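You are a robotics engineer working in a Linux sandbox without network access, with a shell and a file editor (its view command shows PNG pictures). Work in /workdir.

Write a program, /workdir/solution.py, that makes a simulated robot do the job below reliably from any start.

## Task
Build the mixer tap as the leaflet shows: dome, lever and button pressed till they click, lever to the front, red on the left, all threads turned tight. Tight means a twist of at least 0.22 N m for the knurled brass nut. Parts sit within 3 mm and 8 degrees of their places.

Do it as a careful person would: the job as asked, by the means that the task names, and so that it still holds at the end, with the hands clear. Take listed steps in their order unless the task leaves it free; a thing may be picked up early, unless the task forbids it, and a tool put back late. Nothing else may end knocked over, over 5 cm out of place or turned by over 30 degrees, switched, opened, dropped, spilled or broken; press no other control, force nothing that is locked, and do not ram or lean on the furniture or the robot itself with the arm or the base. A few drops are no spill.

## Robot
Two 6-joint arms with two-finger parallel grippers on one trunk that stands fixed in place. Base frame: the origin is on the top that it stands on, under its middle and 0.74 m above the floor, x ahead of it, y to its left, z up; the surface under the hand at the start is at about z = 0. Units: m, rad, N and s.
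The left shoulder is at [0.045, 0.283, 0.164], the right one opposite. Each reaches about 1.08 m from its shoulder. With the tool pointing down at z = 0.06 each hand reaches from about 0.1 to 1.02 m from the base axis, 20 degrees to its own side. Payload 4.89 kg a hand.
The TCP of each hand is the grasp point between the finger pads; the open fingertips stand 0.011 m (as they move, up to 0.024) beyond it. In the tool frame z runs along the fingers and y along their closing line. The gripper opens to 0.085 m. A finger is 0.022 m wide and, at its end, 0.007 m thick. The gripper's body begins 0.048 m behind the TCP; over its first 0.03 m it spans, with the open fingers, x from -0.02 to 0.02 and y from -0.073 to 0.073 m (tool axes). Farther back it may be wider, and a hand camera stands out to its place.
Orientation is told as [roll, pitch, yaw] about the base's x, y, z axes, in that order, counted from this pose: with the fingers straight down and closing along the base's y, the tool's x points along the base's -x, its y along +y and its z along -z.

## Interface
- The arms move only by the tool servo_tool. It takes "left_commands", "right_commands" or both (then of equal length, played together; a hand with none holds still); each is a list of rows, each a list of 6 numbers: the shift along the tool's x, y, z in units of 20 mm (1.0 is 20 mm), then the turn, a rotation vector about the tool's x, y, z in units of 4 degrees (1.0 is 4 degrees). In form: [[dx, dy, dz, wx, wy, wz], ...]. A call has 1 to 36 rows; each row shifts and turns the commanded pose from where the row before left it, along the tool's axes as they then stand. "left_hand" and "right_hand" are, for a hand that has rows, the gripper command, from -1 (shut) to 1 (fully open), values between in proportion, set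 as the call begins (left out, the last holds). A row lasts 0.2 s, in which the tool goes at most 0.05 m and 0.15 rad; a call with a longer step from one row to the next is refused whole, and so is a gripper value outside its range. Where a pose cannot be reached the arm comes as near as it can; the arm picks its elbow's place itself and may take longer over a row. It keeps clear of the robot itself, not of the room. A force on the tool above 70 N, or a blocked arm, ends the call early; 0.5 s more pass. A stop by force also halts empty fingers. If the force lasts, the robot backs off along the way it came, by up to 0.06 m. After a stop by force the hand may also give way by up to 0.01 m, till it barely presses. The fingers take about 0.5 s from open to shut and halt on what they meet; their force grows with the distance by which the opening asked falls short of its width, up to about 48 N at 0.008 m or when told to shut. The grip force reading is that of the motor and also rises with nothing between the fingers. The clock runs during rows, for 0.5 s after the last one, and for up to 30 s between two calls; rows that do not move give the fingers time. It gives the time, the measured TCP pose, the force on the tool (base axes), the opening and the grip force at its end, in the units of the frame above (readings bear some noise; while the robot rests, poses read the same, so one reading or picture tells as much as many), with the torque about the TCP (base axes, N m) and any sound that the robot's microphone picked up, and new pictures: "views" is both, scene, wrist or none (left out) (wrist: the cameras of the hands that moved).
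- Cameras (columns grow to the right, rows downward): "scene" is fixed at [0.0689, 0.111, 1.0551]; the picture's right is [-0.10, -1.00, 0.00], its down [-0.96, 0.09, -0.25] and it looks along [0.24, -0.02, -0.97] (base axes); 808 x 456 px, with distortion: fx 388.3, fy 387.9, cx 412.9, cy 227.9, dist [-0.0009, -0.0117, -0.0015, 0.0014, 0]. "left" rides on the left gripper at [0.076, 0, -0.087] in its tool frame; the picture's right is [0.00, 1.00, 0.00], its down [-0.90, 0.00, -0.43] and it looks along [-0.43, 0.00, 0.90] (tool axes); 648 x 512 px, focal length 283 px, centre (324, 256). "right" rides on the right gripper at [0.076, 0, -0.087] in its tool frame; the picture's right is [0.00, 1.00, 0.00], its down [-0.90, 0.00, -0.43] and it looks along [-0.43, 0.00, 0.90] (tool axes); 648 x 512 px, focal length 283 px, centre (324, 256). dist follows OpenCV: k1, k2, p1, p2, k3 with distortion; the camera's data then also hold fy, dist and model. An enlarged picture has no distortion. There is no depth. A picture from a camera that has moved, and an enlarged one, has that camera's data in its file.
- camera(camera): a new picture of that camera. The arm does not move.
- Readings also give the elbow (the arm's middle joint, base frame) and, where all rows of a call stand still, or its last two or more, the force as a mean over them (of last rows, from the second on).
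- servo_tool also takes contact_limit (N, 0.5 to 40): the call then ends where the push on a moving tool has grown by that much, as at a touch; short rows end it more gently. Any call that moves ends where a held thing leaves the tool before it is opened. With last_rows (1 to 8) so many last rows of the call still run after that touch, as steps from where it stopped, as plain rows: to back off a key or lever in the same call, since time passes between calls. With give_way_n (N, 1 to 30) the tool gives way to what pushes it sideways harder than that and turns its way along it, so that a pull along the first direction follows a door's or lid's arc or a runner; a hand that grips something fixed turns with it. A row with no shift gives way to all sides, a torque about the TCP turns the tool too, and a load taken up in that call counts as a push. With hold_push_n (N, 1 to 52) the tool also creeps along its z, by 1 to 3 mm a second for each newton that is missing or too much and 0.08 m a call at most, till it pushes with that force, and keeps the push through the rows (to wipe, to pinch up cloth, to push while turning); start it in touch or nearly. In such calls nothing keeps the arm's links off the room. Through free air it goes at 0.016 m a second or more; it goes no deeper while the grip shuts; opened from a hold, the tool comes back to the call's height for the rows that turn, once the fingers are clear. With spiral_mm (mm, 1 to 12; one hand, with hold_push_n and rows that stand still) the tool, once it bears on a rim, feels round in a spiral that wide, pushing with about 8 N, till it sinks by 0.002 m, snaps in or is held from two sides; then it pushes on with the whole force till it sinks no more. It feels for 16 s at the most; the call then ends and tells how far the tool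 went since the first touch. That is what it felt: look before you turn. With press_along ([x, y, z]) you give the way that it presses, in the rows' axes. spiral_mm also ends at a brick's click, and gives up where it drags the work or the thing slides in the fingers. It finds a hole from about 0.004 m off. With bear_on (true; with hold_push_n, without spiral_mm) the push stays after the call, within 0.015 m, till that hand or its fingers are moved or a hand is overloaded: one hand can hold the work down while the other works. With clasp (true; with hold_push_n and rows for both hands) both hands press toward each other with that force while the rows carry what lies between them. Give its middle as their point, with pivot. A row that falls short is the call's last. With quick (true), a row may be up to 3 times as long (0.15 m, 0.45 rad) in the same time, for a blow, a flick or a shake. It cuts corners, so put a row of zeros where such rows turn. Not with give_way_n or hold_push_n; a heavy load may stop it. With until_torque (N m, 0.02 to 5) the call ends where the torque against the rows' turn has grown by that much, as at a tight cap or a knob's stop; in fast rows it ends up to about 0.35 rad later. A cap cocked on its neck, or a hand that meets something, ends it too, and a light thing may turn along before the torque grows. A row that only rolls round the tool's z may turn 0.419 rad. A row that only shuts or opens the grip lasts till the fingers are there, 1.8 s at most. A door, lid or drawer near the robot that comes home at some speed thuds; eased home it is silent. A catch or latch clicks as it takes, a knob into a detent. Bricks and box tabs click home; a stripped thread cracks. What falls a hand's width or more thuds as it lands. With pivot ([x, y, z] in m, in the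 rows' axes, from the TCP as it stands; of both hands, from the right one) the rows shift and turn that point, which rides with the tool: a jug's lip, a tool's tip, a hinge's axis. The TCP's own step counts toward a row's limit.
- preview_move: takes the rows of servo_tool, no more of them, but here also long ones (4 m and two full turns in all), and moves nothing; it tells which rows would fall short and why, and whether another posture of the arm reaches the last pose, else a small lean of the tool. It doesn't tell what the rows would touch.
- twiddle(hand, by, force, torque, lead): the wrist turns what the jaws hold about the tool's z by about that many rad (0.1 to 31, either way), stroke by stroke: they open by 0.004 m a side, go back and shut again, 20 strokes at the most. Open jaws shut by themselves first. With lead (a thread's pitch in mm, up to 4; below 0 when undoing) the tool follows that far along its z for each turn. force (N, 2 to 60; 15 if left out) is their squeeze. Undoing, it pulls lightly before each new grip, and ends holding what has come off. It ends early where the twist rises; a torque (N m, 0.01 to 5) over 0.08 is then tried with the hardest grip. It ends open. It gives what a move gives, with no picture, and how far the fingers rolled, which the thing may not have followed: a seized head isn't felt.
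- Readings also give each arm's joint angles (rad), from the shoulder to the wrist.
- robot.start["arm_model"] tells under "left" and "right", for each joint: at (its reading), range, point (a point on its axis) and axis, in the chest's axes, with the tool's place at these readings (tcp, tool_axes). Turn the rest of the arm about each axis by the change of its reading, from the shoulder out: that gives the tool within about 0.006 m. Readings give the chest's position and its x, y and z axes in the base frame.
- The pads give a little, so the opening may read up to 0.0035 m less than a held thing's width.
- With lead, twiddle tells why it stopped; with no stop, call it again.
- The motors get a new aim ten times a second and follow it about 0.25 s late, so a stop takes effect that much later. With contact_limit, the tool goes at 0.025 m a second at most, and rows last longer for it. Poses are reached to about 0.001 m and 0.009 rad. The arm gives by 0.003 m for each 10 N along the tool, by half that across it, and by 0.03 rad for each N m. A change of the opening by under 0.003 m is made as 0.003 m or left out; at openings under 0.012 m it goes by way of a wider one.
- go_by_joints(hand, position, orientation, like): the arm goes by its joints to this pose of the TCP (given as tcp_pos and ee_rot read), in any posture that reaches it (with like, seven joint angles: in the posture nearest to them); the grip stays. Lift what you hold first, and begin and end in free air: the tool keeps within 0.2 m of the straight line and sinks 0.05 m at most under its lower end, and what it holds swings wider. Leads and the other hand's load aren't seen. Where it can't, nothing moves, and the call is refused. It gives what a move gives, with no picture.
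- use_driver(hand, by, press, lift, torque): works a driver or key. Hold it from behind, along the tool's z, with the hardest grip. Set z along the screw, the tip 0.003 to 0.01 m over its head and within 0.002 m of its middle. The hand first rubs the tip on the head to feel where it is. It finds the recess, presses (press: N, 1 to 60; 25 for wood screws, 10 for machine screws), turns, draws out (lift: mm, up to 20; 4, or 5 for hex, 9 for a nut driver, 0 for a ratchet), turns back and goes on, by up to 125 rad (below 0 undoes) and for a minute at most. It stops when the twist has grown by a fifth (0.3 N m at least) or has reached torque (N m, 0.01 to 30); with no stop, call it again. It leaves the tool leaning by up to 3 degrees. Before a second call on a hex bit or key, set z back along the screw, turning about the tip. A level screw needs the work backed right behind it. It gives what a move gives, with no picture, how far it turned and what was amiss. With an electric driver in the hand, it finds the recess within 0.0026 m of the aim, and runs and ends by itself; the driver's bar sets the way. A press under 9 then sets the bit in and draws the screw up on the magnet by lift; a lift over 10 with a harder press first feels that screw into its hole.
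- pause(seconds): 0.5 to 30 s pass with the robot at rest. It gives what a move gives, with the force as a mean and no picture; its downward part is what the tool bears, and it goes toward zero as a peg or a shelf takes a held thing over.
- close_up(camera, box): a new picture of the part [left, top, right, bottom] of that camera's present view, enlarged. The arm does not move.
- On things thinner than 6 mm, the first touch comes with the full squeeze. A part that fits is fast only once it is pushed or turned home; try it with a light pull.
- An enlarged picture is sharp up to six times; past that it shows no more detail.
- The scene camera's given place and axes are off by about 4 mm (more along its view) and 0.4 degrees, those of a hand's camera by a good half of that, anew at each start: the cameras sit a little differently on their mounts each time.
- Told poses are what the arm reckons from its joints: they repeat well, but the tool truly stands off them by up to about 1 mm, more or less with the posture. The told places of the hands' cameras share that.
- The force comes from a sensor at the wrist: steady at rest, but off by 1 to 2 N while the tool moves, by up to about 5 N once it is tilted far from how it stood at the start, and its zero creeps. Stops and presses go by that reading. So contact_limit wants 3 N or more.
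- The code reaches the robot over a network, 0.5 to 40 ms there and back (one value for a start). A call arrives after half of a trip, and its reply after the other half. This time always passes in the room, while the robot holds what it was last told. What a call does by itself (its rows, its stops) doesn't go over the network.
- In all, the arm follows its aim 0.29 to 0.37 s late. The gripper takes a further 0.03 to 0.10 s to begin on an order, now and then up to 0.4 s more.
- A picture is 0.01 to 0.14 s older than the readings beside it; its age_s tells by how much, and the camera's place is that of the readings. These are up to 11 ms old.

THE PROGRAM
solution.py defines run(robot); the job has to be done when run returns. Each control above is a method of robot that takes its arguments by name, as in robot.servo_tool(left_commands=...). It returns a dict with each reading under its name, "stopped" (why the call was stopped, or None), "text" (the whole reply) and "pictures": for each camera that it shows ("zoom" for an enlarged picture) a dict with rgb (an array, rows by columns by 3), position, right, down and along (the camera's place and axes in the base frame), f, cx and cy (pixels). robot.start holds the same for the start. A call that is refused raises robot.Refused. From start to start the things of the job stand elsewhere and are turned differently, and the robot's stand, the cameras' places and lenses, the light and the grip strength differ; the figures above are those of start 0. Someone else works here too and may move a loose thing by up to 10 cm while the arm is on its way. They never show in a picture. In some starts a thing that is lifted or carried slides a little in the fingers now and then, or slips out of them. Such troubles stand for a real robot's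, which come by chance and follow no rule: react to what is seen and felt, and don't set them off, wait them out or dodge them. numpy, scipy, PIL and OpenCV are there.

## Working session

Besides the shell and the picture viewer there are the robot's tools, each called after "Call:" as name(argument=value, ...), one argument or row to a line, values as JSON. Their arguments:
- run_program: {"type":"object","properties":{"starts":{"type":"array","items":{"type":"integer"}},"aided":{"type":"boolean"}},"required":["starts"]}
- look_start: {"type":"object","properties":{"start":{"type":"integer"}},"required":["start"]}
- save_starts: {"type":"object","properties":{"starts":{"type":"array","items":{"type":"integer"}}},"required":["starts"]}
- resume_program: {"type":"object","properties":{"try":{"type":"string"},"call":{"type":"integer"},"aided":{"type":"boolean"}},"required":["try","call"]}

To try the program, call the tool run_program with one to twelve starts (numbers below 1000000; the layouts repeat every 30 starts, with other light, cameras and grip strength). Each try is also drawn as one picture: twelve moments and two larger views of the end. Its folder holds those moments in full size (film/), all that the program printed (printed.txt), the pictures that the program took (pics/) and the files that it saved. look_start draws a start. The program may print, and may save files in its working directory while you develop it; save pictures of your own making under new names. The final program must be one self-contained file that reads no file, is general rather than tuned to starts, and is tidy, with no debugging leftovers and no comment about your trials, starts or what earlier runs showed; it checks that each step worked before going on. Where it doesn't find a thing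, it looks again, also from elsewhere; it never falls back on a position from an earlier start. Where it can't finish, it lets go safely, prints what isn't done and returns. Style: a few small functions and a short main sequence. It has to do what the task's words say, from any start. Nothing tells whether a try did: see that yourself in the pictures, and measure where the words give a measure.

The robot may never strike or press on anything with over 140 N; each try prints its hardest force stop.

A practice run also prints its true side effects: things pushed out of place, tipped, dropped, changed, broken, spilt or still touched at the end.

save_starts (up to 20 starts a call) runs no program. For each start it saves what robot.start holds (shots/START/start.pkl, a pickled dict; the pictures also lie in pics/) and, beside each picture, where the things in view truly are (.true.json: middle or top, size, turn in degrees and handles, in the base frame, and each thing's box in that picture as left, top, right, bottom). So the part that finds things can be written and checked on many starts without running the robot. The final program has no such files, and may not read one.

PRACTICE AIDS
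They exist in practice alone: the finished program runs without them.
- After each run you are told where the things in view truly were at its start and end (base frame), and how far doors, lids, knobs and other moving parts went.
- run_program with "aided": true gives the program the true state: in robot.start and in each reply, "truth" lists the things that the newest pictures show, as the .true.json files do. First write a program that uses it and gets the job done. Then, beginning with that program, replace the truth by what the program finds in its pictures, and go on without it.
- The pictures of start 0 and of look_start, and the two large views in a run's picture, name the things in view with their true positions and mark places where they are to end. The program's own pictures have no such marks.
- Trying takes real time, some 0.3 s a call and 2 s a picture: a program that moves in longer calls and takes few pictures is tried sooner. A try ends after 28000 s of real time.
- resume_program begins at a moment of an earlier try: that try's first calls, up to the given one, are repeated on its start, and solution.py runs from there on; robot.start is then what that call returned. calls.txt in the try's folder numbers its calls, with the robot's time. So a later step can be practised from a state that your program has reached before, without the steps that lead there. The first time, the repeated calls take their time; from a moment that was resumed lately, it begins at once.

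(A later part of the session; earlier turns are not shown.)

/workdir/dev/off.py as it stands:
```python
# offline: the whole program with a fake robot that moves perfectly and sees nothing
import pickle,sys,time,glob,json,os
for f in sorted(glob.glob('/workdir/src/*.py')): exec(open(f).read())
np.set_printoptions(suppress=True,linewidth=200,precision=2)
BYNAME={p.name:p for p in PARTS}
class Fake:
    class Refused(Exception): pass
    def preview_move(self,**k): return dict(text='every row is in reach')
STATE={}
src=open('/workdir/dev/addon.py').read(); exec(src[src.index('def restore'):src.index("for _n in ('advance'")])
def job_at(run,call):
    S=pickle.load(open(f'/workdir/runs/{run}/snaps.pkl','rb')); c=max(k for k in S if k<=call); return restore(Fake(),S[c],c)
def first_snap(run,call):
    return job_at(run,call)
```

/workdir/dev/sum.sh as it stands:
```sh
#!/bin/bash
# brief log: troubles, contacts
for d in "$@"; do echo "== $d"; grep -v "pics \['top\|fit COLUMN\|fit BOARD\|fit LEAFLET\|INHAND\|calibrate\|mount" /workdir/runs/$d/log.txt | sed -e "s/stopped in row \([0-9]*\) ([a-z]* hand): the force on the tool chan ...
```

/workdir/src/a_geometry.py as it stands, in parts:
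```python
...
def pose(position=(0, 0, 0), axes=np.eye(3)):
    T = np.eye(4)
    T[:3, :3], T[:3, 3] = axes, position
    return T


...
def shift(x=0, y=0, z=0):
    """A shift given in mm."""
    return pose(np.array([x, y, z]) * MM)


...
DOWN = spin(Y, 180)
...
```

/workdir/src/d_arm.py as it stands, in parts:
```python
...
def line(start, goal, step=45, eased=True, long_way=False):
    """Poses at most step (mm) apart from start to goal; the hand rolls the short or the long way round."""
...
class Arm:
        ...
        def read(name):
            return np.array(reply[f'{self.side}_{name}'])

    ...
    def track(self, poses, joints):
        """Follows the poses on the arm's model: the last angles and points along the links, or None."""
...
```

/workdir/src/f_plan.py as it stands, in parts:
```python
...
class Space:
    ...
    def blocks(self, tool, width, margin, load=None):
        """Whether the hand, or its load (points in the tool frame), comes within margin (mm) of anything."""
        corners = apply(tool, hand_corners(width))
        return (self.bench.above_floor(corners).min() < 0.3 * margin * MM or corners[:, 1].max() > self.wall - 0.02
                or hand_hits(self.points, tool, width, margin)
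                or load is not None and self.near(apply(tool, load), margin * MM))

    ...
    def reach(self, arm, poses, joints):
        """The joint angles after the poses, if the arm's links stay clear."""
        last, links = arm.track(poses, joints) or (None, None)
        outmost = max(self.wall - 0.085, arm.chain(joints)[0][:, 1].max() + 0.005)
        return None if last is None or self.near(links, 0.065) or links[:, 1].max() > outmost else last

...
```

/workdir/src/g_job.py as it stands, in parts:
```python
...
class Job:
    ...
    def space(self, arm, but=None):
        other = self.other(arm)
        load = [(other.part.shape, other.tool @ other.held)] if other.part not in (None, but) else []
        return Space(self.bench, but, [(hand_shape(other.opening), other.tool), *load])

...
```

```bash
cd /workdir && cat src/e_*.py src/f_*.py
```

```text
# ---------------------------------------------------------------- the bench: where things are

def relief(*shapes):
    """The heights of the shapes' level faces, less their rims, on a grid of 1 mm with their origin in its middle."""
    heights = np.zeros((1000, 1000), np.float32)
    for corners in sorted(np.concatenate([shape.triangles for shape in shapes]), key=lambda t: t[:, 2].min()):
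        cv2.fillConvexPoly(heights, np.round(corners[:, :2] / MM + 500).astype(np.int32), corners[:, 2].min())
    return cv2.erode(heights, np.ones((3, 3)))


RELIEF = relief(BOARD, HOLDERS)


class Bench:
    """The poses of the board, the leaflet and the parts, as last seen."""

    def __init__(self, board, leaflet):
        self.board, self.leaflet, self.places, self.former = board, leaflet, {}, {}

    def forget(self, part):
        self.former[part] = self.places.pop(part)
        return self.former[part]

    def home(self, part):
        return self.board @ shift(*part.home)

    def seat(self, part, yaw=0):
        return self.board @ shift(z=part.seat) @ spin(Z, yaw)

    def things(self, but=None):
        return [(BOARD, self.board), (COLUMN, self.board), (HOLDERS, self.board), (LEAFLET, self.leaflet),
                *((part.shape, T) for part, T in self.places.items() if part is not but)]

    def above_floor(self, points):
        """How high each point is over the table, the board, a holder or the tap's plate."""
        local = apply(inv(self.board), points)
        x, y = np.clip(np.round(local[:, :2] / MM + 500).astype(int), 0, 999).T
        return local[:, 2] - RELIEF[y, x]

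    def gap_under(self, part, T):
        return np.percentile(self.above_floor(apply(T, part.shape.cloud)), 2)

    def laid_down(self, part, T, ray=Z):
        """T moved along the ray till the part rests on what is under it."""
        for _ in range(2):
            T = pose(-ray / ray[2] * self.gap_under(part, T)) @ T
        return T

    def yaw(self, part):
        """By how many degrees a part is turned away from the front."""
        return turn_of(inv(self.board) @ self.places[part])[2] / DEG

    def lift(self, part, T):
        """How far (mm) a part at T has to go straight up to be free of its holder or of the tap."""
        x, y, z = apply(inv(self.board), T[:3, 3]) / MM
        return max(35, part.entry + 20 - z) if np.hypot(x, y) < 15 else 35

    def on_tap(self, part, T):
        """Whether a part at T sits on the tap, be it home or not."""
        local = inv(self.board) @ T
        return (np.hypot(*local[:2, 3]) < 3 * MM and angle(local[:3, 2], Z) < 10
                and part.seat - 4 < local[2, 3] / MM < part.entry - 1)


def overhead(views):
    """The table as from straight above, 1 mm a pixel, pieced from views with the same eye."""
    left, top, height, rgb = -0.15, 0.7, 0.03, np.zeros((1400, 1000, 3), np.uint8)
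    pixels = np.float32([(300, 500), (700, 500), (700, 900), (300, 900)])
    ground = np.c_[(left, top) + pixels * (MM, -MM), [height] * 4]
    for view in views:
        warp = cv2.getPerspectiveTransform(np.float32(view.project(ground)), pixels)
        cv2.warpPerspective(view.rgb, warp, rgb.shape[1::-1], rgb, borderMode=cv2.BORDER_TRANSPARENT)
    x, y, z = (view.eye - (left, top, height)) / MM
    return View(dict(rgb=rgb, f=z, cx=x + 0.5, cy=0.5 - y), pose(view.eye, np.diag([1, -1, -1])), view.hand)


def attitudes(part):
    """The ways that a part may lie, with its middle at the origin, turned in steps that move its ends a little."""
    for x, y in part.rests:
        round_from_above = x % 180 == 0 and part.shape.radius < 0.05
        steps = 1 if round_from_above else int(max(24, part.shape.radius / 0.0015))
        for k in range(steps):
            yield spin(Z, 360 * k / steps) @ spin(Y, y) @ spin(X, x) @ pose(-part.shape.middle)


def sightings(part, view, floor, low, high):
    """Slides the part's outlines over an overhead view, from corner low to corner high: the peaks' poses and scores."""
    cell, pad, layers = 0.003, 40, {}
    x, y = np.meshgrid(*(np.arange(a - pad * cell, b + pad * cell, cell) for a, b in zip(low, high)), indexing='ij')
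    images = dict(zip('cs', cv2.split(view.field(2.5))), **view.colours)

    def layer(name, point):
        i, j, level = np.round(point / (cell, cell, 0.005)).astype(int) + (pad, pad, 0)
        if (name, level) not in layers:
            layers[name, level] = sample(images[name], view.project(np.dstack([x, y, 0 * x + level * 0.005])))
        return layers[name, level][i:len(x) - 2 * pad + i, j:x.shape[1] - 2 * pad + j]

    for T in attitudes(part):
        T = pose((0, 0, floor - apply(T, part.shape.cloud)[:, 2].min())) @ T
        outline = Outline(part.shape, pose(view.eye * (1, 1, 0)) @ T, view)
        points, tangents = outline.evenly(60)
        score = 0
        for point, (c, s) in zip(apply(T, points), doubled_angle(unit((tangents @ T[:3, :3].T)[:, 1::-1])).tolist()):
            score += (c * layer('c', point) + s * layer('s', point)) / 60
        for colour, spots in outline.spots.items():
            score += 0.2 * sum(layer(colour, spot) for spot in apply(T, spots)) / len(spots)
        peaks = np.argwhere(score == cv2.dilate(score, np.ones((9, 9))))
        for i, j in peaks[np.argsort(-score[tuple(peaks.T)])[:12]]:
            yield pose((x[i + pad, j + pad], y[i + pad, j + pad], 0)) @ T, score[i, j]


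def merit(part, T, bench, views):
    """How much speaks for a part at T: edges that nothing else accounts for, and that it is not sunk or afloat."""
    others, support, shown, whole, colours = bench.things(but=part), 0, 0, 1e-6, 0
    for view in views:
        outline = Outline(part.shape, T, view, others)
        if len(outline.points):
            new = sample(view.known, view.project(apply(T, outline.points))[None])[0] == 0
            support += outline.equations(T, part.shape.middle, 3)[2][new].sum()
            shown += outline.lengths[new].sum()
            colours += outline.colour_scores(T[None])[0] / len(views)
        whole += Outline(part.shape, T, view).lengths.sum()
    gap = 0 if bench.on_tap(part, T) else bench.gap_under(part, T)
    return support / max(shown, 0.6 * whole) + colours - min(0.15, 15 * max(0, abs(gap) - 3 * MM))


def distinct(poses, count, differ):
    """The first so many poses that differ from all before them."""
    kept = []
    for T in poses:
        if all(differ(T, U) for U in kept):
            kept.append(T)
        if len(kept) == count:
            break
    return kept


def search(part, bench, tops, hunches=()):
    """Poses where overhead views may show the part, with their merits, the likeliest first; hunches are favoured."""
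    def middle(T):
        return apply(T, part.shape.middle)

    def in_the_open(T):
        behind = apply(inv(bench.leaflet), middle(T))
        return behind[0] < 0 or abs(behind[1]) > 0.21

    others, tap = bench.things(but=part), bench.board[:2, 3]
    tops = [top.without(others) for top in tops]
    areas = (0.008, (-0.05, tap[1] - 0.6), (0.7, tap[1] + 0.6)), (0.053, tap - 0.08, tap + 0.08)
    found = [(score, T, top.eye) for top in tops for area in areas for T, score in sightings(part, top, *area)]
    found = [bench.laid_down(part, T, middle(T) - eye)
             for _, T, eye in sorted(found, key=lambda sighting: -sighting[0])[:1500] if in_the_open(T)]
    leads = []
    for spot in distinct(found, 10, lambda T, U: np.linalg.norm(middle(T) - middle(U)) > 0.02):
        near = (T for T in found if np.linalg.norm(middle(T) - middle(spot)) < 0.02)
        fits = [fit(part.shape, T, tops, (7, 7, 7, 15, 12 * part.keyed), others)[0] for T in distinct(near, 3, turned)]
        leads.append(best((T, merit(part, T, bench, tops)) for T in fits))
    for hunch in hunches:
        T, _ = fit(part.shape, hunch, tops, (4, 4, 8, 12, 12 * part.keyed), others)
        leads.append((T, merit(part, T, bench, tops) + 0.1))
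    return sorted(leads, key=lambda lead: -lead[1])


def identify(part, lead, bench, views):
    """The pose near a lead that close views bear out best, whichever way the part lies, and its merit."""
    others, at = bench.things(but=part), pose(apply(lead, part.shape.middle))
    views = [view.without(others) for view in views]
    nudges = np.random.default_rng(0).uniform(-1, 1, (500, 6)) * np.repeat([7 * MM, 10 * DEG], 3)
    rough = []
    for T in (bench.laid_down(part, at @ attitude) for attitude in attitudes(part)):
        outlines = [o for o in (Outline(part.shape, T, view) for view in views) if len(o.points) > 12]
        rough.append((T, np.max(sum(o.scores(nudged(T, nudges, part.shape.middle), 1.5 * MM) for o in outlines))))
    guesses = distinct((T for T, _ in sorted(rough, key=lambda guess: -guess[1])), 6, turned)
    fits = [fit(part.shape, T, views, (9, 9, 9, 25, 15 * part.keyed), others, effort=3)[0] for T in (lead, *guesses)]
    flip = shift(z=part.top[1]) @ spin(X, 180)
    fits += [fit(part.shape, T @ flip, views, (4, 4, 6, 12, 8 * part.keyed), others, effort=2)[0] for T in fits]
    fits = sorted(fits, key=lambda T: -merit(part, T, bench, views))[:4]
    fits = [fit_part(part, T, views, (2, 2, 2, 4, 4 * part.keyed), others)[0] for T in fits]
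    return best((T, merit(part, T, bench, views) * (1 if len(views) > 1 else 0.6)) for T in fits)


# ---------------------------------------------------------------- planning

STANDOFF = shift(z=-70)     # from a grasp back to where the hand looks before it
WALL = 0.64                 # from the board's middle to the wall at the table's left end


@dataclass(eq=False)
class Grasp:
    tool: np.ndarray        # in the part's frame
    width: float
    opening: float
    for_building: bool
    cost: float


@functools.lru_cache(1)
def grasps(part):
    """For each way to close on the part, its variants: the deepest, most central and widest first."""
    ways = []
    for grip in part.grips:
        for yaw, lean in itertools.product(grip.yaws, range(-168, 181, 12)):
            for_building = grip is part.grips[0] and abs(lean) <= 36
            T = grip.frame @ spin(Z, yaw) @ spin(Y, lean) @ DOWN @ shift(z=grip.depth - tip(grip.width))
            side = np.sign(lean) * (1 if for_building else -1)
            variants = [Grasp(T @ shift(side * aside, 0, -less), grip.width, grip.width + slack, for_building,
                              4 * less + 1.5 * aside + 12 - slack + 0.5 * abs(lean) * for_building)
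                        for less in np.arange(0, grip.depth - 0.5) for aside in (0, 4.5, 9) for slack in (12, 6)]
            ways.append(sorted(variants, key=lambda grasp: grasp.cost))
    return ways


@functools.cache
def fits_round(part, grasp):
    """Whether the open and the shut hand touch the part with nothing but the pads."""
    cloud = part.shape.cloud
    return not (hand_hits(cloud, grasp.tool, grasp.opening, 1) or hand_hits(cloud, grasp.tool, grasp.width + 2, 0))


def second_grasps(part, held, width):
    """The grasps for building that leave room for a hand that holds the part so."""
    def leaves_room(grasp):
        return not any(hand_hits(hand, grasp.tool @ shift(z=-back), grasp.opening, 3) for back in (0, 25, 50))

    hand = apply(inv(held), hand_shape(width + 8).cloud)
    chosen = (next((grasp for grasp in variants[:12] if leaves_room(grasp) and fits_round(part, grasp)), None)
              for variants in grasps(part) if variants[0].for_building and variants[0].cost < 7)
    return [grasp for grasp in chosen if grasp]


class Space:
    """What an arm has to keep clear of: the bench's things, the wall and the other hand."""

    def __init__(self, bench, but=None, more=()):
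        self.bench, self.wall, self.things = bench, bench.board[1, 3] + WALL, [*bench.things(but), *more]
        self.points = np.concatenate([apply(T, shape.cloud) for shape, T in self.things])
        self.tree = cKDTree(self.points)

    def near(self, points, margin):
        return points[:, 2].min() < margin or self.tree.query(points, distance_upper_bound=margin)[0].min() < margin

    def blocks(self, tool, width, margin, load=None):
        """Whether the hand, or its load (points in the tool frame), comes within margin (mm) of anything."""
        corners = apply(tool, hand_corners(width))
        return (self.bench.above_floor(corners).min() < 0.3 * margin * MM or corners[:, 1].max() > self.wall - 0.02
                or hand_hits(self.points, tool, width, margin)
                or load is not None and self.near(apply(tool, load), margin * MM))

    def grasp_of(self, part, T, variants, margin=2):
        """The first of the variants with room for the hand; only if need be, its tips touch what the part lies on."""
        def has_room(grasp, width, *backs):
            return not any(self.blocks(T @ grasp.tool @ shift(z=-back), width, margin) for back in backs)

        touching = None
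        for grasp in variants:
            if (has_room(grasp, grasp.width, 1.2) and has_room(grasp, grasp.opening, 1, 15, 30, 50, 70)
                    and fits_round(part, grasp)):
                if has_room(grasp, grasp.width, -0.3):
                    return grasp
                touching = touching or grasp
        return touching

    def reach(self, arm, poses, joints):
        """The joint angles after the poses, if the arm's links stay clear."""
        last, links = arm.track(poses, joints) or (None, None)
        outmost = max(self.wall - 0.085, arm.chain(joints)[0][:, 1].max() + 0.005)
        return None if last is None or self.near(links, 0.065) or links[:, 1].max() > outmost else last

    def route(self, arm, start, joints, goal, width, load=None):
        """Up, across and down, no higher than need be: the poses and the last joint angles, or None."""
        low, high = sorted((start[2, 3], goal[2, 3]))
        for height in np.arange(min(low + 0.04, high), high + 0.25, 0.025):
            a, b = (pose((*T[:2, 3], max(height, T[2, 3])), T[:3, :3]) for T in (start, goal))
            up, down = line(start, a), line(b, goal)
            for long_way in (False, True):
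                across = line(a, b, long_way=long_way)
                last = self.reach(arm, up + across + down, joints)
                if last is None:
                    continue
                if any(self.blocks(T, width, 12, load) for T in across):
                    break
                return None if any(self.blocks(T, width, 2, load) for T in down) else (up + across + down, last)


def awkwardness(arm, tool):
    """How unwelcome a pose is to an arm; endless where its wrist would come too near its own base."""
    wrist = apply(tool, (0, 0, -0.242)) - arm.base
    if np.hypot(*wrist[:2]) < 0.22:
        return np.inf
    roll = np.degrees(swing_and_yaw(tool)[3]) + 40 * arm.sign
    return angle(tool[:3, 2], -Z) + 0.1 * abs((roll + 180) % 360 - 180) + 150 * max(0, -arm.sign * tool[1, 3])


def seat_tools(arm, part, board, held):
    """The hand's poses with the held part home, the handiest first."""
    yaws = (0,) if part.keyed else range(0, 360, 30)
    tools = [board @ shift(z=part.seat) @ spin(Z, yaw) @ inv(held) for yaw in yaws]
    return sorted(tools, key=lambda tool: awkwardness(arm, tool) + 10 * np.linalg.norm(turn_of(tool @ inv(arm.aim))))


def load_of(part, held):
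    return apply(held, part.shape.cloud[::3])
```

```bash
cd /workdir && cat src/g_*.py
```

```text
# ---------------------------------------------------------------- the job

def pointing(yaw, lean=0):
    return spin(Z, yaw) @ spin(Y, lean) @ DOWN


class Job:
    def __init__(self, robot):
        self.robot, self.arms = robot, (Arm(robot, 'left'), Arm(robot, 'right'))
        self.bench, self.random = Bench(board=shift(340), leaflet=shift(490)), np.random.default_rng(0)
        self.built, self.backdrops = [], {}     # backdrops: where each arm's first overview shows fixed edges
        self.troubles, self.misses, self.checked = 0, 0, []     # misses: searches in vain; checked: their leads
        self.efforts, self.fast = 0, False      # presses or turns spent on the newest part, and whether they took

    # ------------------------------------------------ getting about

    def other(self, arm):
        return self.arms[arm is self.arms[0]]

    def holder(self, part):
        return next((arm for arm in self.arms if arm.part is part), None)

    def space(self, arm, but=None):
        other = self.other(arm)
        load = [(other.part.shape, other.tool @ other.held)] if other.part not in (None, but) else []
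        return Space(self.bench, but, [(hand_shape(other.opening), other.tool), *load])

    def route(self, arm, goal, width=None):
        load = load_of(arm.part, arm.held) if arm.part else None
        return self.space(arm).route(arm, arm.aim, arm.joints, goal, max(width or 0, arm.opening), load)

    def travel(self, arm, *goals, width=None):
        """Goes to the first of the goals that there is a clear way to."""
        for goal in goals:
            route = self.route(arm, goal, width)
            if route and arm.can_follow(route[0]):
                return arm.go(route[0], width)
        raise Trouble(f'no clear way for the {arm.side} arm')

    def park(self, arm):
        goals = [shift(x, 330 * arm.sign, z) @ DOWN for x, z in ((450, 350), (400, 300), (500, 420))]
        if all(apart(arm.tool, goal) > 0.01 for goal in goals):
            self.travel(arm, *goals)

    # ------------------------------------------------ looking

    def find_bench(self):
        """Finds the board and the leaflet behind it."""
        for again, arm in enumerate(self.arms * 3):
            self.park(self.other(arm))
            self.travel(arm, shift(360 + 20 * again, 80 * arm.sign, 420) @ pointing(0, 8 - 3 * again), width=85)
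            views = [arm.view(self.robot.camera(camera=arm.side)['pictures'][arm.side])]
            board, quality = best(fit(BOARD, shift(340), views, (130, 150, 0, 0, 12), effort=k) for k in (2, 3))
            leaflet, seen = best(fit(LEAFLET, board @ shift(150), views, (45, 170, 0, 0, 12), effort=k) for k in (2, 3))
            if min(quality, seen) > SEEN:
                self.bench = Bench(board, leaflet)
                return
        raise Trouble('the board and the leaflet were not found')

    def calibrate(self, arm):
        """Finds how the camera sits on the hand, from several looks at the column's top; gives where that is."""
        top, cameras, seen = apply(self.bench.board, (0, 0, 0.129)), [], []
        self.park(self.other(arm))
        for yaw, lean, at in ((70, -25, (0, 0, 85)), (10, 0, (30, 0, 50)), (-30, 22, (30, 25, 100)),
                              (-90, -25, (0, -20, 85)), (-150, 0, (0, 0, 70))):
            self.travel(arm, *(pose(top) @ pointing(yaw * arm.sign, k * lean) @ inv(shift(*at)) for k in (1, 0.5, 0)),
                        width=85)
            view = arm.view(arm.picture(top[None], border=32))
            T, quality = fit(COLUMN, self.bench.board, [view], (7, 7, 5, 0.3, 0), effort=2)
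            if quality > SEEN:
                cameras.append(view.camera)
                seen.append(apply(inv(view.camera) @ T, (0, 0, 0.129)))
        if len(seen) < 3:
            raise Trouble(f'the {arm.side} camera does not show the column')

        def errors(x):
            misses = np.array([apply(inv(T @ pose(x[:3], turn(x[3:6]))), x[6:]) for T in cameras]) - seen
            return np.r_[np.ravel(misses / (0.25, 0.25, 0.5)), x[:3] / 2.5, x[3:6] / 4, (x[8] - 0.129) / 0.7] / MM

        x = least_squares(errors, np.r_[np.zeros(6), top], x_scale=MM, loss='soft_l1', f_scale=2).x
        arm.mount = arm.mount @ pose(x[:3], turn(x[3:6]))
        return x[6:] - (0, 0, 0.129)

    def set_up(self):
        self.find_bench()
        self.bench.board[:3, 3] = np.mean([self.calibrate(arm) for arm in self.arms], axis=0)
        self.bench.places = {part: self.bench.home(part) for part in PARTS}
        for arm, top in zip(self.arms, self.survey()):
            bare = top.without([(part.shape, T) for part, T in self.bench.places.items()])
            self.backdrops[arm] = np.uint8(np.linalg.norm(bare.field(1.5), axis=2) > 0.3)

    def overview(self, arm):
        """An overhead view from this arm's side; after a search in vain, from another place."""
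        places = np.roll(((360, 110, 400, 0, 12), (290, 130, 380, 10, 28), (420, 220, 380, -25, 15)), -self.misses, 0)
        self.park(self.other(arm))
        self.travel(arm, *(shift(x, y * arm.sign, z) @ pointing(yaw * arm.sign, lean) for x, y, z, yaw, lean in places),
                    width=85)
        whole = self.robot.camera(camera=arm.side)['pictures'][arm.side]
        height, width = whole['rgb'].shape[:2]
        tiles = [arm.zoom(width * x, height * y, width * (x + 0.36), height * (y + 0.52))
                 for x in (0, 0.32, 0.64) for y in (0, 0.48)]
        top = overhead(arm.view(picture) for picture in (whole, *tiles))
        if arm in self.backdrops and not self.misses:
            top.known = self.backdrops[arm]
        return top

    def survey(self, but=None):
        """Checks where the loose parts are and searches for those that have moved; gives the overhead views."""
        tops = [self.overview(arm) for arm in self.arms]
        bench, loose = self.bench, [part for part in PARTS if part not in (*self.built, but)]
        if SPOUT in self.built:
            bench.places[SPOUT], _ = best(fit(SPOUT.shape, bench.seat(SPOUT, yaw), tops, (1, 1, 1, 0, 3), bench.things(SPOUT))
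                                          for yaw in range(-120, 121, 5))
        for part in [part for part in loose if part in bench.places]:
            if fit(part.shape, bench.places[part], tops, (2, 2, 1, 1, 2 * part.keyed), bench.things(part))[1] < SEEN:
                bench.forget(part)
        for part in [part for part in loose if part not in bench.places]:
            T, quality = search(part, bench, tops, [bench.former[part]])[0]
            if quality > 1.2 * SEEN:
                bench.places[part], _ = fit_part(part, T, tops, (1, 1, 1, 2, 2 * part.keyed), bench.things())
        return tops

    def close_views(self, part, T):
        """Enlarged views, from two sides, of a place where the part may be."""
        middle, radius = apply(T, part.shape.middle), part.shape.radius / MM
        for arm in sorted(self.arms, key=lambda arm: -arm.sign * middle[1]):
            views = []
            self.park(self.other(arm))
            for yaws in ((-100, -70, -130, -160), (20, 50, -10, 80)):
                goals = [pose(middle) @ pointing(yaw * arm.sign, lean) @ shift(z=-back - radius / 2)
                         for back in (100, 160) for lean in (-10, 15) for yaw in yaws]
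                with contextlib.suppress(Trouble):
                    self.travel(arm, *(goal for goal in goals if awkwardness(arm, goal) < np.inf), width=85)
                    views.append(arm.view(arm.picture(middle[None], border=radius + 18)))
            if views:
                break
        return views

    def find(self, part):
        """Looks all over the bench for a lost part, then closely at the likeliest places."""
        def promise(lead):
            return lead[1] - 0.15 * sum(apart(lead[0], T) < 0.02 for T in self.checked)

        bench, tops = self.bench, self.survey(but=part)
        hunches = [bench.former[part], bench.home(part),
                   *(bench.board @ shift(z=z) for z in np.arange(part.seat + 4, part.entry + 4, 24))]
        for lead, _ in sorted(search(part, bench, tops, hunches), key=promise, reverse=True)[:5]:
            self.checked.append(lead)
            views = self.close_views(part, lead)
            T, quality = identify(part, lead, bench, views) if views else (lead, 0)
            if quality > SEEN:
                bench.places[part], self.misses = T, 0
                return
        self.misses += 1
        raise Trouble('it is not to be seen')

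    def views_of(self, arm, shape, T, border=8, tool=None):
        """Enlarged views of a thing at T: of its hub and, if it is long, of all of it."""
        hub = shape.cloud[shape.cloud[:, 0] > -0.03]
        return [arm.view(arm.picture(apply(T, points), border), tool)
                for points in ([hub] if len(hub) == len(shape.cloud) else [hub, shape.cloud])]

    def look(self, arm, part, T):
        """Measures a part that is about at T from where the hand is; looks once more if it is well off."""
        for _ in range(2):
            guess, views = T, self.views_of(arm, part.shape, T)
            T, quality = fit_widening(part, guess, views, ((2, 2, 1, 2), (6, 6, 4, 8)), self.space(arm, but=part).things)
            if apart(T, guess) < 4 * MM and not turned(T, guess):
                break
        if quality < SEEN:
            raise Trouble('it is not where it was')
        return T

    def look_in_hand(self, arm):
        """Measures how the part sits in the fingers, where it may have slid or tipped."""
        views = self.views_of(arm, arm.part.shape, arm.tool @ arm.held, border=14, tool=np.eye(4))
        held, quality = fit_widening(arm.part, arm.held, views, [(d, 0.7, d, 2.4 * d) for d in (1.2, 6, 13)])
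        if quality > 0.7 * SEEN:
            arm.held = held

    # ------------------------------------------------ picking up and putting back

    def pick_up(self, part):
        """Takes the part with the handiest grasp there is; after troubles, other grasps get their turn."""
        T, space, options = self.bench.places[part], Space(self.bench, but=part), []
        for variants in grasps(part):
            grasp = angle((T @ variants[0].tool)[:3, 2], -Z) < 50 and space.grasp_of(part, T, variants)
            for arm in self.arms if grasp else ():
                cost = awkwardness(arm, T @ grasp.tool) + grasp.cost + 10 * apart(arm.tool, T)
                cost += 100 * (not grasp.for_building) + self.random.uniform(0, 5 * self.troubles)
                options.append((cost, arm, grasp, variants))
        for cost, arm, grasp, variants in sorted(options, key=lambda option: option[0]):
            usable = cost < np.inf and (grasp.for_building or second_grasps(part, inv(grasp.tool), grasp.width))
            if usable and self.approach(arm, part, T, grasp):
                break
        else:
            self.bench.forget(part)
            raise Trouble('no hand can get at it')
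        T = self.bench.places[part] = self.look(arm, part, self.bench.forget(part))
        grasp = space.grasp_of(part, T, variants, margin=1)
        if not grasp or turned(arm.aim, T @ grasp.tool) or not arm.can_follow(line(arm.aim, T @ grasp.tool)):
            raise Trouble('it lies differently than it seemed')
        self.take(arm, part, self.bench.forget(part), grasp)
        arm.source = arm.aim
        arm.withdraw(self.bench.lift(part, T))

    def approach(self, arm, part, T, grasp):
        """Goes to a grasp's standoff, if the arm can also take the part and bring it to the tap; gives whether."""
        tool, held = T @ grasp.tool, inv(grasp.tool)
        space, lifted = Space(self.bench, but=part), shift(z=self.bench.lift(part, T)) @ tool
        onward = line(tool @ STANDOFF, tool) + line(tool, lifted)
        way, joints = self.route(arm, tool @ STANDOFF, grasp.opening) or (None, None)
        joints = space.reach(arm, onward, joints) if way else None
        if joints is not None and grasp.for_building:
            goal = shift(z=part.entry - part.seat + 25) @ seat_tools(arm, part, self.bench.board, held)[0]
            _, joints = space.route(arm, lifted, joints, goal, grasp.width, load_of(part, held)) or (None, None)
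        if joints is not None and not self.holder(part):
            self.park(self.other(arm))
        if joints is not None and arm.can_follow(way + onward):
            arm.go(way, grasp.opening)
            return True

    def take(self, arm, part, T, grasp):
        """From the standoff: moves in and shuts the fingers."""
        tool = T @ grasp.tool
        arm.go(line(arm.aim, tool @ shift(z=-35)), grasp.opening)
        if not arm.feel(tool, limit=8) or apart(arm.tool, tool) < 1.5 * MM:
            arm.grip(0)
        if abs(arm.opening - grasp.width + 1) > 3.5:
            arm.grip(grasp.opening)
            arm.go(line(arm.aim, tool @ STANDOFF))
            raise Trouble('the fingers missed it')
        arm.part, arm.width, arm.held, arm.tries, arm.source = part, grasp.width, inv(arm.tool) @ T, 0, None

    def put_back(self, arm):
        """Sets the held part down on its holder, or else where it was taken from."""
        yaws = (0, 90, -90, 180) if arm.part.shape.radius < 0.05 else (0,)
        tools = [self.bench.home(arm.part) @ spin(Z, yaw) @ inv(arm.held) for yaw in yaws] + [arm.source]
        self.park(self.other(arm))
        self.travel(arm, *(shift(z=40) @ tool for tool in tools if tool is not None and angle(tool[:3, 2], -Z) < 55))
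        arm.feel(shift(z=-41) @ arm.aim, limit=5)
        self.bench.places[arm.part] = arm.tool @ arm.held
        arm.let_go()
        arm.withdraw(40)

    # ------------------------------------------------ passing it from hand to hand

    def meetings(self, giver):
        """Poses of the giving hand, with the grasp for the other one, the handiest first."""
        taker, seconds, options = self.other(giver), second_grasps(giver.part, giver.held, giver.width), []
        for at, side, lean, roll in itertools.product(((0, 0, 260), (-60, 0, 330)), (0, 30, -30), (15, 45, 70, 90),
                                                      range(0, 360, 30)):
            tool = spin(Z, side) @ spin(X, -lean * giver.sign) @ pointing(roll)
            tool = pose(self.bench.board[:3, 3]) @ shift(*at) @ pose(-apply(tool, giver.held[:3, 3])) @ tool
            for grasp in seconds:
                cost = sum(awkwardness(arm, T) ** 2 / 60 + 30 * abs(T[0, 2]) + 150 * max(0, arm.sign * T[1, 2])
                           for arm, T in ((giver, tool), (taker, tool @ giver.held @ grasp.tool)))
                options.append((cost + grasp.cost + 100 * tool[2, 3], tool, grasp))
        return [option[1:] for option in sorted(options, key=lambda option: option[0])[:200]]

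    def hand_over(self, giver):
        """The other hand takes the part the right way round."""
        part, taker = giver.part, self.other(giver)
        self.park(taker)
        self.look_in_hand(giver)
        for tool, grasp in self.meetings(giver):
            route = self.route(giver, tool)
            if route and self.route(taker, tool @ giver.held @ grasp.tool @ STANDOFF) and giver.can_follow(route[0]):
                giver.go(route[0])
                if self.approach(taker, part, giver.tool @ giver.held, grasp):
                    break
        else:
            raise Trouble('the hands cannot meet')
        expected = giver.tool @ giver.held
        T = self.look(taker, part, expected)
        if apart(T @ grasp.tool, expected @ grasp.tool) > 3.5 * MM or turned(T, expected, 10):
            giver.held = inv(giver.tool) @ T
            raise Trouble('it sits differently in the fingers than it seemed')
        self.take(taker, part, T, grasp)
        giver.let_go()
        giver.go(line(giver.aim, giver.aim @ STANDOFF))

    # ------------------------------------------------ putting it on

    def mate(self, part):
        """The shape and pose of what a part is aimed at."""
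        mate = next((other for other in PARTS if other.name == part.mate), None)
        if not mate:
            return COLUMN, self.bench.board
        return mate.shape, self.bench.seat(mate, self.bench.yaw(mate))

    def bring_over(self, arm):
        """Carries the part to beside and above the tap, where the camera sees past it to the mate."""
        def blindness(tool):
            return round(8 * hidden(apply(inv(tool), rim), arm.mount[:3, 3], blinds).mean())

        part, (shape, T) = arm.part, self.mate(arm.part)
        rim = apply(T, shape.points[shape.points[:, 2] > shape.points[:, 2].max() - 0.002])
        blinds = (part.shape, arm.held), (hand_shape(arm.opening), np.eye(4))
        self.park(self.other(arm))
        for seated in seat_tools(arm, part, self.bench.board, arm.held):
            asides = np.array([(-25, 0), (-40, 0), (-25, 30), (-25, -30), (-55, 0), (-40, 45), (-40, -45)])
            tools = [shift(x, y, part.entry - part.seat + 45) @ seated for x, y in asides @ unit(seated[:2, :2].T)]
            for tool in sorted(tools, key=blindness):
                route = self.route(arm, tool)
                if route and arm.can_follow(route[0] + line(tool, seated)):
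                    return arm.go(route[0])
        raise Trouble('the hand cannot bring it to the tap')

    def aim_at_tap(self, arm):
        """Looks at the held part and at its mate; gives the hand's pose with the part home."""
        part, (shape, T) = arm.part, self.mate(arm.part)
        self.look_in_hand(arm)
        others = [thing for thing in self.bench.things() if thing[0] is not shape]
        T, quality = fit(shape, T, self.views_of(arm, shape, T), (4, 4, 1.5, 0.3, 3 * (shape is not COLUMN)),
                         [*others, (part.shape, arm.tool @ arm.held)], effort=2)
        if quality < 0.8 * SEEN:
            raise Trouble(f'the {part.mate} is not to be seen')
        axis = apply(T, (0, 0, shape.cloud[:, 2].max()))[:2]
        if shape is COLUMN:
            self.bench.board[:2, 3] = axis
        seat = pose((*axis, self.bench.board[2, 3]), turn(turn_of(T)[2] * Z)) @ shift(z=part.seat)
        if not part.keyed:
            seat = seat @ spin(Z, turn_of(inv(seat) @ arm.tool @ arm.held)[2] / DEG)
        return seat @ inv(arm.held)

    def put_on(self, arm):
        """Brings the part down on the tap as far as the fingers can take it, and lets go."""
        def height():
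            return apply(inv(self.bench.board), (arm.tool @ arm.held)[:3, 3])[2] / MM

        def at(z):
            return shift(z=z - part.seat) @ seated

        self.bring_over(arm)
        part, seated, space = arm.part, self.aim_at_tap(arm), Space(self.bench)
        self.start_afresh()
        self.travel(arm, at(part.entry + 25))
        arm.go(line(arm.aim, at(part.entry + 4), step=15))
        unloaded = arm.force
        if arm.feel(at(max(part.entry - 5, part.seat)), limit=7, step=1.5) and height() > part.entry - 2:
            arm.push(10, spiral_mm=3)
            if height() > part.entry - 2:
                arm.withdraw(25)
                raise Trouble('it does not go on')
            seated = shift(z=part.seat - height()) @ arm.aim
        lowest = next((z for z in np.arange(part.seat - 5, part.entry)
                       if not space.blocks(at(max(z, part.seat)), arm.width, 1)), part.entry)
        if lowest < height():
            arm.feel(at(lowest), limit=8 if part is NUT else 18, step=3)
        arm.ease_off(unloaded)
        self.bench.places[part] = arm.tool @ arm.held
        arm.let_go()
        arm.withdraw(max(30, part.entry - height() + 10))

    # ------------------------------------------------ making it fast

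    def inspect(self, arm, part):
        """Looks at a part on the tap; gives how far (mm) it stands above its seat."""
        bench, at = self.bench, self.bench.board @ shift(z=max(part.seat + part.top[1] / 2, 95))
        self.travel(arm, *(at @ pointing(yaw * arm.sign, -15) @ shift(z=-105) for yaw in (-40, -80, 0)), width=70)
        seat = bench.seat(part, bench.yaw(part))
        proud = max((bench.forget(part) - seat)[2, 3] / MM, 0)
        views = self.views_of(arm, part.shape, shift(z=proud / 2) @ seat, border=8 + proud / 2)
        T, quality = best(fit(part.shape, shift(z=z) @ seat, views, (1.5, 1.5, 1.2, 1.5, 12 * part.keyed), bench.things())
                          for z in np.arange(0, proud + 2, 2))
        if quality < SEEN:
            raise Trouble('it does not sit on the tap')
        bench.places[part] = T
        return (T - seat)[2, 3] / MM

    def upright_over(self, arm, part, height):
        """The pose of a hand pointing straight down with its TCP height (mm) over the part's foot."""
        return pose(self.bench.places[part][:3, 3]) @ shift(z=height) @ pointing(-40 * arm.sign)

    def press(self, arm, part):
        """Presses the part home with the fingertips, no harder than it takes."""
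        def proud():
            return (arm.tool - self.bench.board)[2, 3] / MM - tip(arm.opening) - top - part.seat

        opening, top = part.top
        touching, clear = self.upright_over(arm, part, top + tip(opening)), max(30, 150 - part.seat - top)
        self.travel(arm, shift(z=clear) @ touching, width=opening)
        arm.go(line(arm.aim, shift(z=5) @ touching))
        arm.feel(shift(z=-4) @ touching, limit=5, step=2)
        for newtons in (20, 35, 52):
            if newtons == 20 or (not arm.clicked if part.clicks else proud() > 0.7):
                arm.push(newtons, rows=8)
        self.bench.places[part][2, 3] = self.bench.board[2, 3] + (part.seat + max(0, proud())) * MM
        arm.withdraw(clear)
        return not part.clicks

    def screw_tight(self, arm, part):
        """Turns the nut down till the twist says that it is tight; a second time, undoes it by a turn first."""
        grip = part.grips[0]
        tool = self.upright_over(arm, part, grip.frame[2, 3] / MM - grip.depth + 2 + tip(grip.width))
        self.travel(arm, shift(z=40) @ tool, width=grip.width + 12)
        arm.feel(tool, limit=8)
        if self.efforts > 1:
            arm.note(self.robot.twiddle(hand=arm.side, by=-6.3, force=60, lead=-1.5))
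        for _ in range(4):
            stopped = arm.note(self.robot.twiddle(hand=arm.side, by=12, force=30, torque=0.4, lead=1.5))['stopped']
            if stopped:
                break
        arm.withdraw(45)
        return 'twist' in str(stopped)

    def swing_to_front(self, part):
        """Takes the spout by its pipe and swivels it till it points to the front."""
        yaw, at = self.bench.yaw(part), shift(-125, 0, 54 + tip(20) - 8)
        for arm, roll, lean in itertools.product(self.arms, (0, 180), (0, -20, 20)):
            way = [self.bench.seat(part, k * yaw) @ at @ pointing(roll, lean) for k in np.linspace(1, 0, 2 + int(abs(yaw) / 3))]
            self.park(self.other(arm))
            route, space = self.route(arm, way[0] @ STANDOFF, 40), self.space(arm, but=part)
            if route and not any(space.blocks(T, 40, 3) for T in way) and arm.can_follow(route[0] + way):
                arm.go(route[0], 40)
                arm.feel(way[0], limit=8)
                arm.grip(0)
                arm.follow(way, contact_limit=25)
                arm.grip(40)
                return arm.go(line(arm.aim, arm.aim @ STANDOFF))

    def start_afresh(self):
        self.efforts, self.fast = 0, False
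        for arm in self.arms:
            arm.clicked = False

    def secure(self, part):
        """Gives True if a part on the tap is home; else presses or screws it down, or takes it off again."""
        arm = min(self.arms, key=lambda arm: apart(arm.tool, self.bench.places[part]))
        self.park(self.other(arm))
        proud, clicked = self.inspect(arm, part), part.clicks and any(arm.clicked for arm in self.arms)
        askew = part.keyed and abs(self.bench.yaw(part)) > (7.5 if clicked else 5)
        fast = self.fast or clicked and self.efforts
        if not askew and (proud < 3 if fast else proud < 1.8 and not part.clicks and part is not NUT):
            return True
        if askew or self.efforts >= 2 and part is not NUT:
            return self.pick_up(part)
        self.efforts += 1
        self.fast = (self.screw_tight if part is NUT else self.press)(arm, part)

    # ------------------------------------------------ one part from wherever it is to its place

    def advance(self, part):
        """Does the next thing that the part needs; gives True once it is home."""
        arm, T = self.holder(part), self.bench.places.get(part)
        if arm:
            arm.tries += 1
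            from_above = angle(arm.held[:3, 2], -Z) < 45 and arm.width == part.grips[0].width
            return (self.put_back if arm.tries % 3 == 0 else self.put_on if from_above else self.hand_over)(arm)
        if T is None:
            return self.find(part)
        return self.secure(part) if self.bench.on_tap(part, T) else self.pick_up(part)

    def build(self, part):
        self.troubles, self.checked = 0, []
        self.start_afresh()
        for _ in itertools.takewhile(lambda step: self.misses < 6, range(30)):
            try:
                if self.advance(part):
                    return self.built.append(part)
            except (Trouble, self.robot.Refused) as trouble:
                print(f'{part.name}: {trouble}')
                self.troubles += 1
        raise Trouble(f'the {part.name} could not be fitted')

    def check_spout(self):
        """The spout swivels, so it may have been turned since it went on."""
        for _ in range(4):
            self.survey()
            if abs(self.bench.yaw(SPOUT)) < 4:
                return
            self.swing_to_front(SPOUT)
        raise Trouble('the spout does not point to the front')

    def finish(self):
        """Sets down whatever a hand still holds and takes both hands clear."""
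        for arm in sorted(self.arms, key=lambda arm: bool(arm.part)):
            try:
                if arm.part:
                    self.put_back(arm)
                self.park(arm)
            except (Trouble, self.robot.Refused) as trouble:
                print(f'The {arm.side} hand stays where it is: {trouble}')


def run(robot):
    job = Job(robot)
    try:
        job.set_up()
        for part in PARTS:
            job.build(part)
        job.check_spout()
        print('The tap is built.')
    except (Trouble, robot.Refused) as trouble:
        print(f'Stopped: {trouble}. Not done:', ', '.join(part.name for part in PARTS if part not in job.built))
    job.finish()
```

```bash
cd /workdir && cat > /tmp/p.py <<'E'
exec(open('/workdir/dev/off.py').read())
job=job_at('027_start50',205)
L,R=job.arms
for a in job.arms: print(a.side,a.part and a.part.name,a.opening,'\n',a.tool,a.joints)
print(L.model['range'].T)
sp=job.space(L)
for goal in [shift(x, 330, z) @ DOWN for x, z in ((450, 350), (400, 300), (500, 420))]:
    start=L.aim
    low, high = sorted((start[2, 3], goal[2, 3]))
    for height in np.arange(min(low + 0.04, high), high + 0.25, 0.025):
        a, b = (pose((*T[:2, 3], max(height, T[2, 3])), T[:3, :3]) for T in (start, goal))
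        up, down = line(start, a), line(b, goal)
        out=[]
        for lw in (False,True):
            across=line(a,b,long_way=lw)
            tr=L.track(up+across+down,L.joints)
            out.append((tr is not None, sp.reach(L,up+across+down,L.joints) is not None, sum(sp.blocks(T,L.opening,12) for T in across), tr and tr[1][:,1].max().round(3)))
        print(round(height,3),out)
print(sp.wall)
E
python /tmp/p.py; dev/sum.sh 027_start50 | tail -22
```

```text
left None 27.900000000000002 
 [[-1.   -0.    0.    0.45]
 [-0.    0.   -1.    0.08]
 [ 0.   -1.   -0.    0.26]
 [ 0.    0.    0.    1.  ]] [-0.09  0.57  0.    2.17  4.35 -0.09  1.61]
right spout 54.0 
 [[ 0.02 -1.   -0.05  0.39]
 [-0.18 -0.05  0.98 -0.04]
 [-0.98 -0.01 -0.18  0.26]
 [ 0.    0.    0.    1.  ]] [ 0.04 -0.08  0.    2.43  2.27  0.18 -1.66]
[[-2.97 -1.66  0.    0.03 -1.15 -2.97 -3.05]
 [ 2.97  1.95  0.    2.86  4.76  2.97  3.05]]
0.3 [(False, False, 0, None), (False, False, 0, None)]
0.325 [(False, False, 0, None), (False, False, 0, None)]
0.35 [(False, False, 0, None), (False, False, 0, None)]
0.375 [(False, False, 0, None), (False, False, 0, None)]
0.4 [(False, False, 0, None), (False, False, 0, None)]
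0.425 [(False, False, 0, None), (False, False, 0, None)]
0.45 [(False, False, 0, None), (False, False, 0, None)]
0.475 [(False, False, 0, None), (False, False, 0, None)]
0.5 [(False, False, 0, None), (False, False, 0, None)]
0.525 [(False, False, 0, None), (False, False, 0, None)]
0.55 [(False, False, 0, None), (False, False, 0, None)]
0.575 [(False, False, 0, None), (False, False, 0, None)]
0.3 [(False, False, 0, None), (False, False, 0, None)]
0.325 [(False, False, 0, None), (False, False, 0, None)]
0.35 [(False, False, 0, None), (False, False, 0, None)]
0.375 [(False, False, 0, None), (False, False, 0, None)]
0.4 [(False, False, 0, None), (False, False, 0, None)]
0.425 [(False, False, 0, None), (False, False, 0, None)]
0.45 [(False, False, 0, None), (False, False, 0, None)]
0.475 [(False, False, 0, None), (False, False, 0, None)]
0.5 [(False, False, 0, None), (False, False, 0, None)]
0.525 [(False, False, 0, None), (False, False, 0, None)]
0.55 [(False, False, 0, None), (False, False, 0, None)]
0.3 [(False, False, 0, None), (False, False, 0, None)]
0.325 [(False, False, 0, None), (False, False, 0, None)]
0.35 [(False, False, 0, None), (False, False, 0, None)]
0.375 [(False, False, 0, None), (False, False, 0, None)]
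0.4 [(False, False, 0, None), (False, False, 0, None)]
0.425 [(False, False, 0, None), (False, False, 0, None)]
0.45 [(False, False, 0, None), (False, False, 0, None)]
0.475 [(False, False, 0, None), (False, False, 0, None)]
0.5 [(False, False, 0, None), (False, False, 0, None)]
0.525 [(False, False, 0, None), (False, False, 0, None)]
0.55 [(False, False, 0, None), (False, False, 0, None)]
0.575 [(False, False, 0, None), (False, False, 0, None)]
0.6 [(False, False, 0, None), (False, False, 0, None)]
0.625 [(False, False, 0, None), (False, False, 0, None)]
0.65 [(False, False, 0, None), (False, False, 0, None)]
0.6596176559007283
[354s c205] put_on right
[354s c205] TROUBLE in put_on no clear way for the left arm
[354s c205] put_on right
[354s c205] TROUBLE in put_on no clear way for the left arm
[354s c205] put_back right
[354s c205] TROUBLE in put_back no clear way for the left arm
[354s c205] put_on right
[354s c205] TROUBLE in put_on no clear way for the left arm
[354s c205] put_on right
[354s c205] TROUBLE in put_on no clear way for the left arm
[354s c205] put_back right
[354s c205] TROUBLE in put_back no clear way for the left arm
[354s c205] put_on right
[354s c205] TROUBLE in put_on no clear way for the left arm
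[354s c205] put_on right
[354s c205] TROUBLE in put_on no clear way for the left arm
[354s c205] put_back right
[354s c205] TROUBLE in put_back no clear way for the left arm
[354s c205] finish
[354s c205] put_back right
[354s c205] TROUBLE in put_back no clear way for the left arm
[354s c205] cpu 85 rss 529
```

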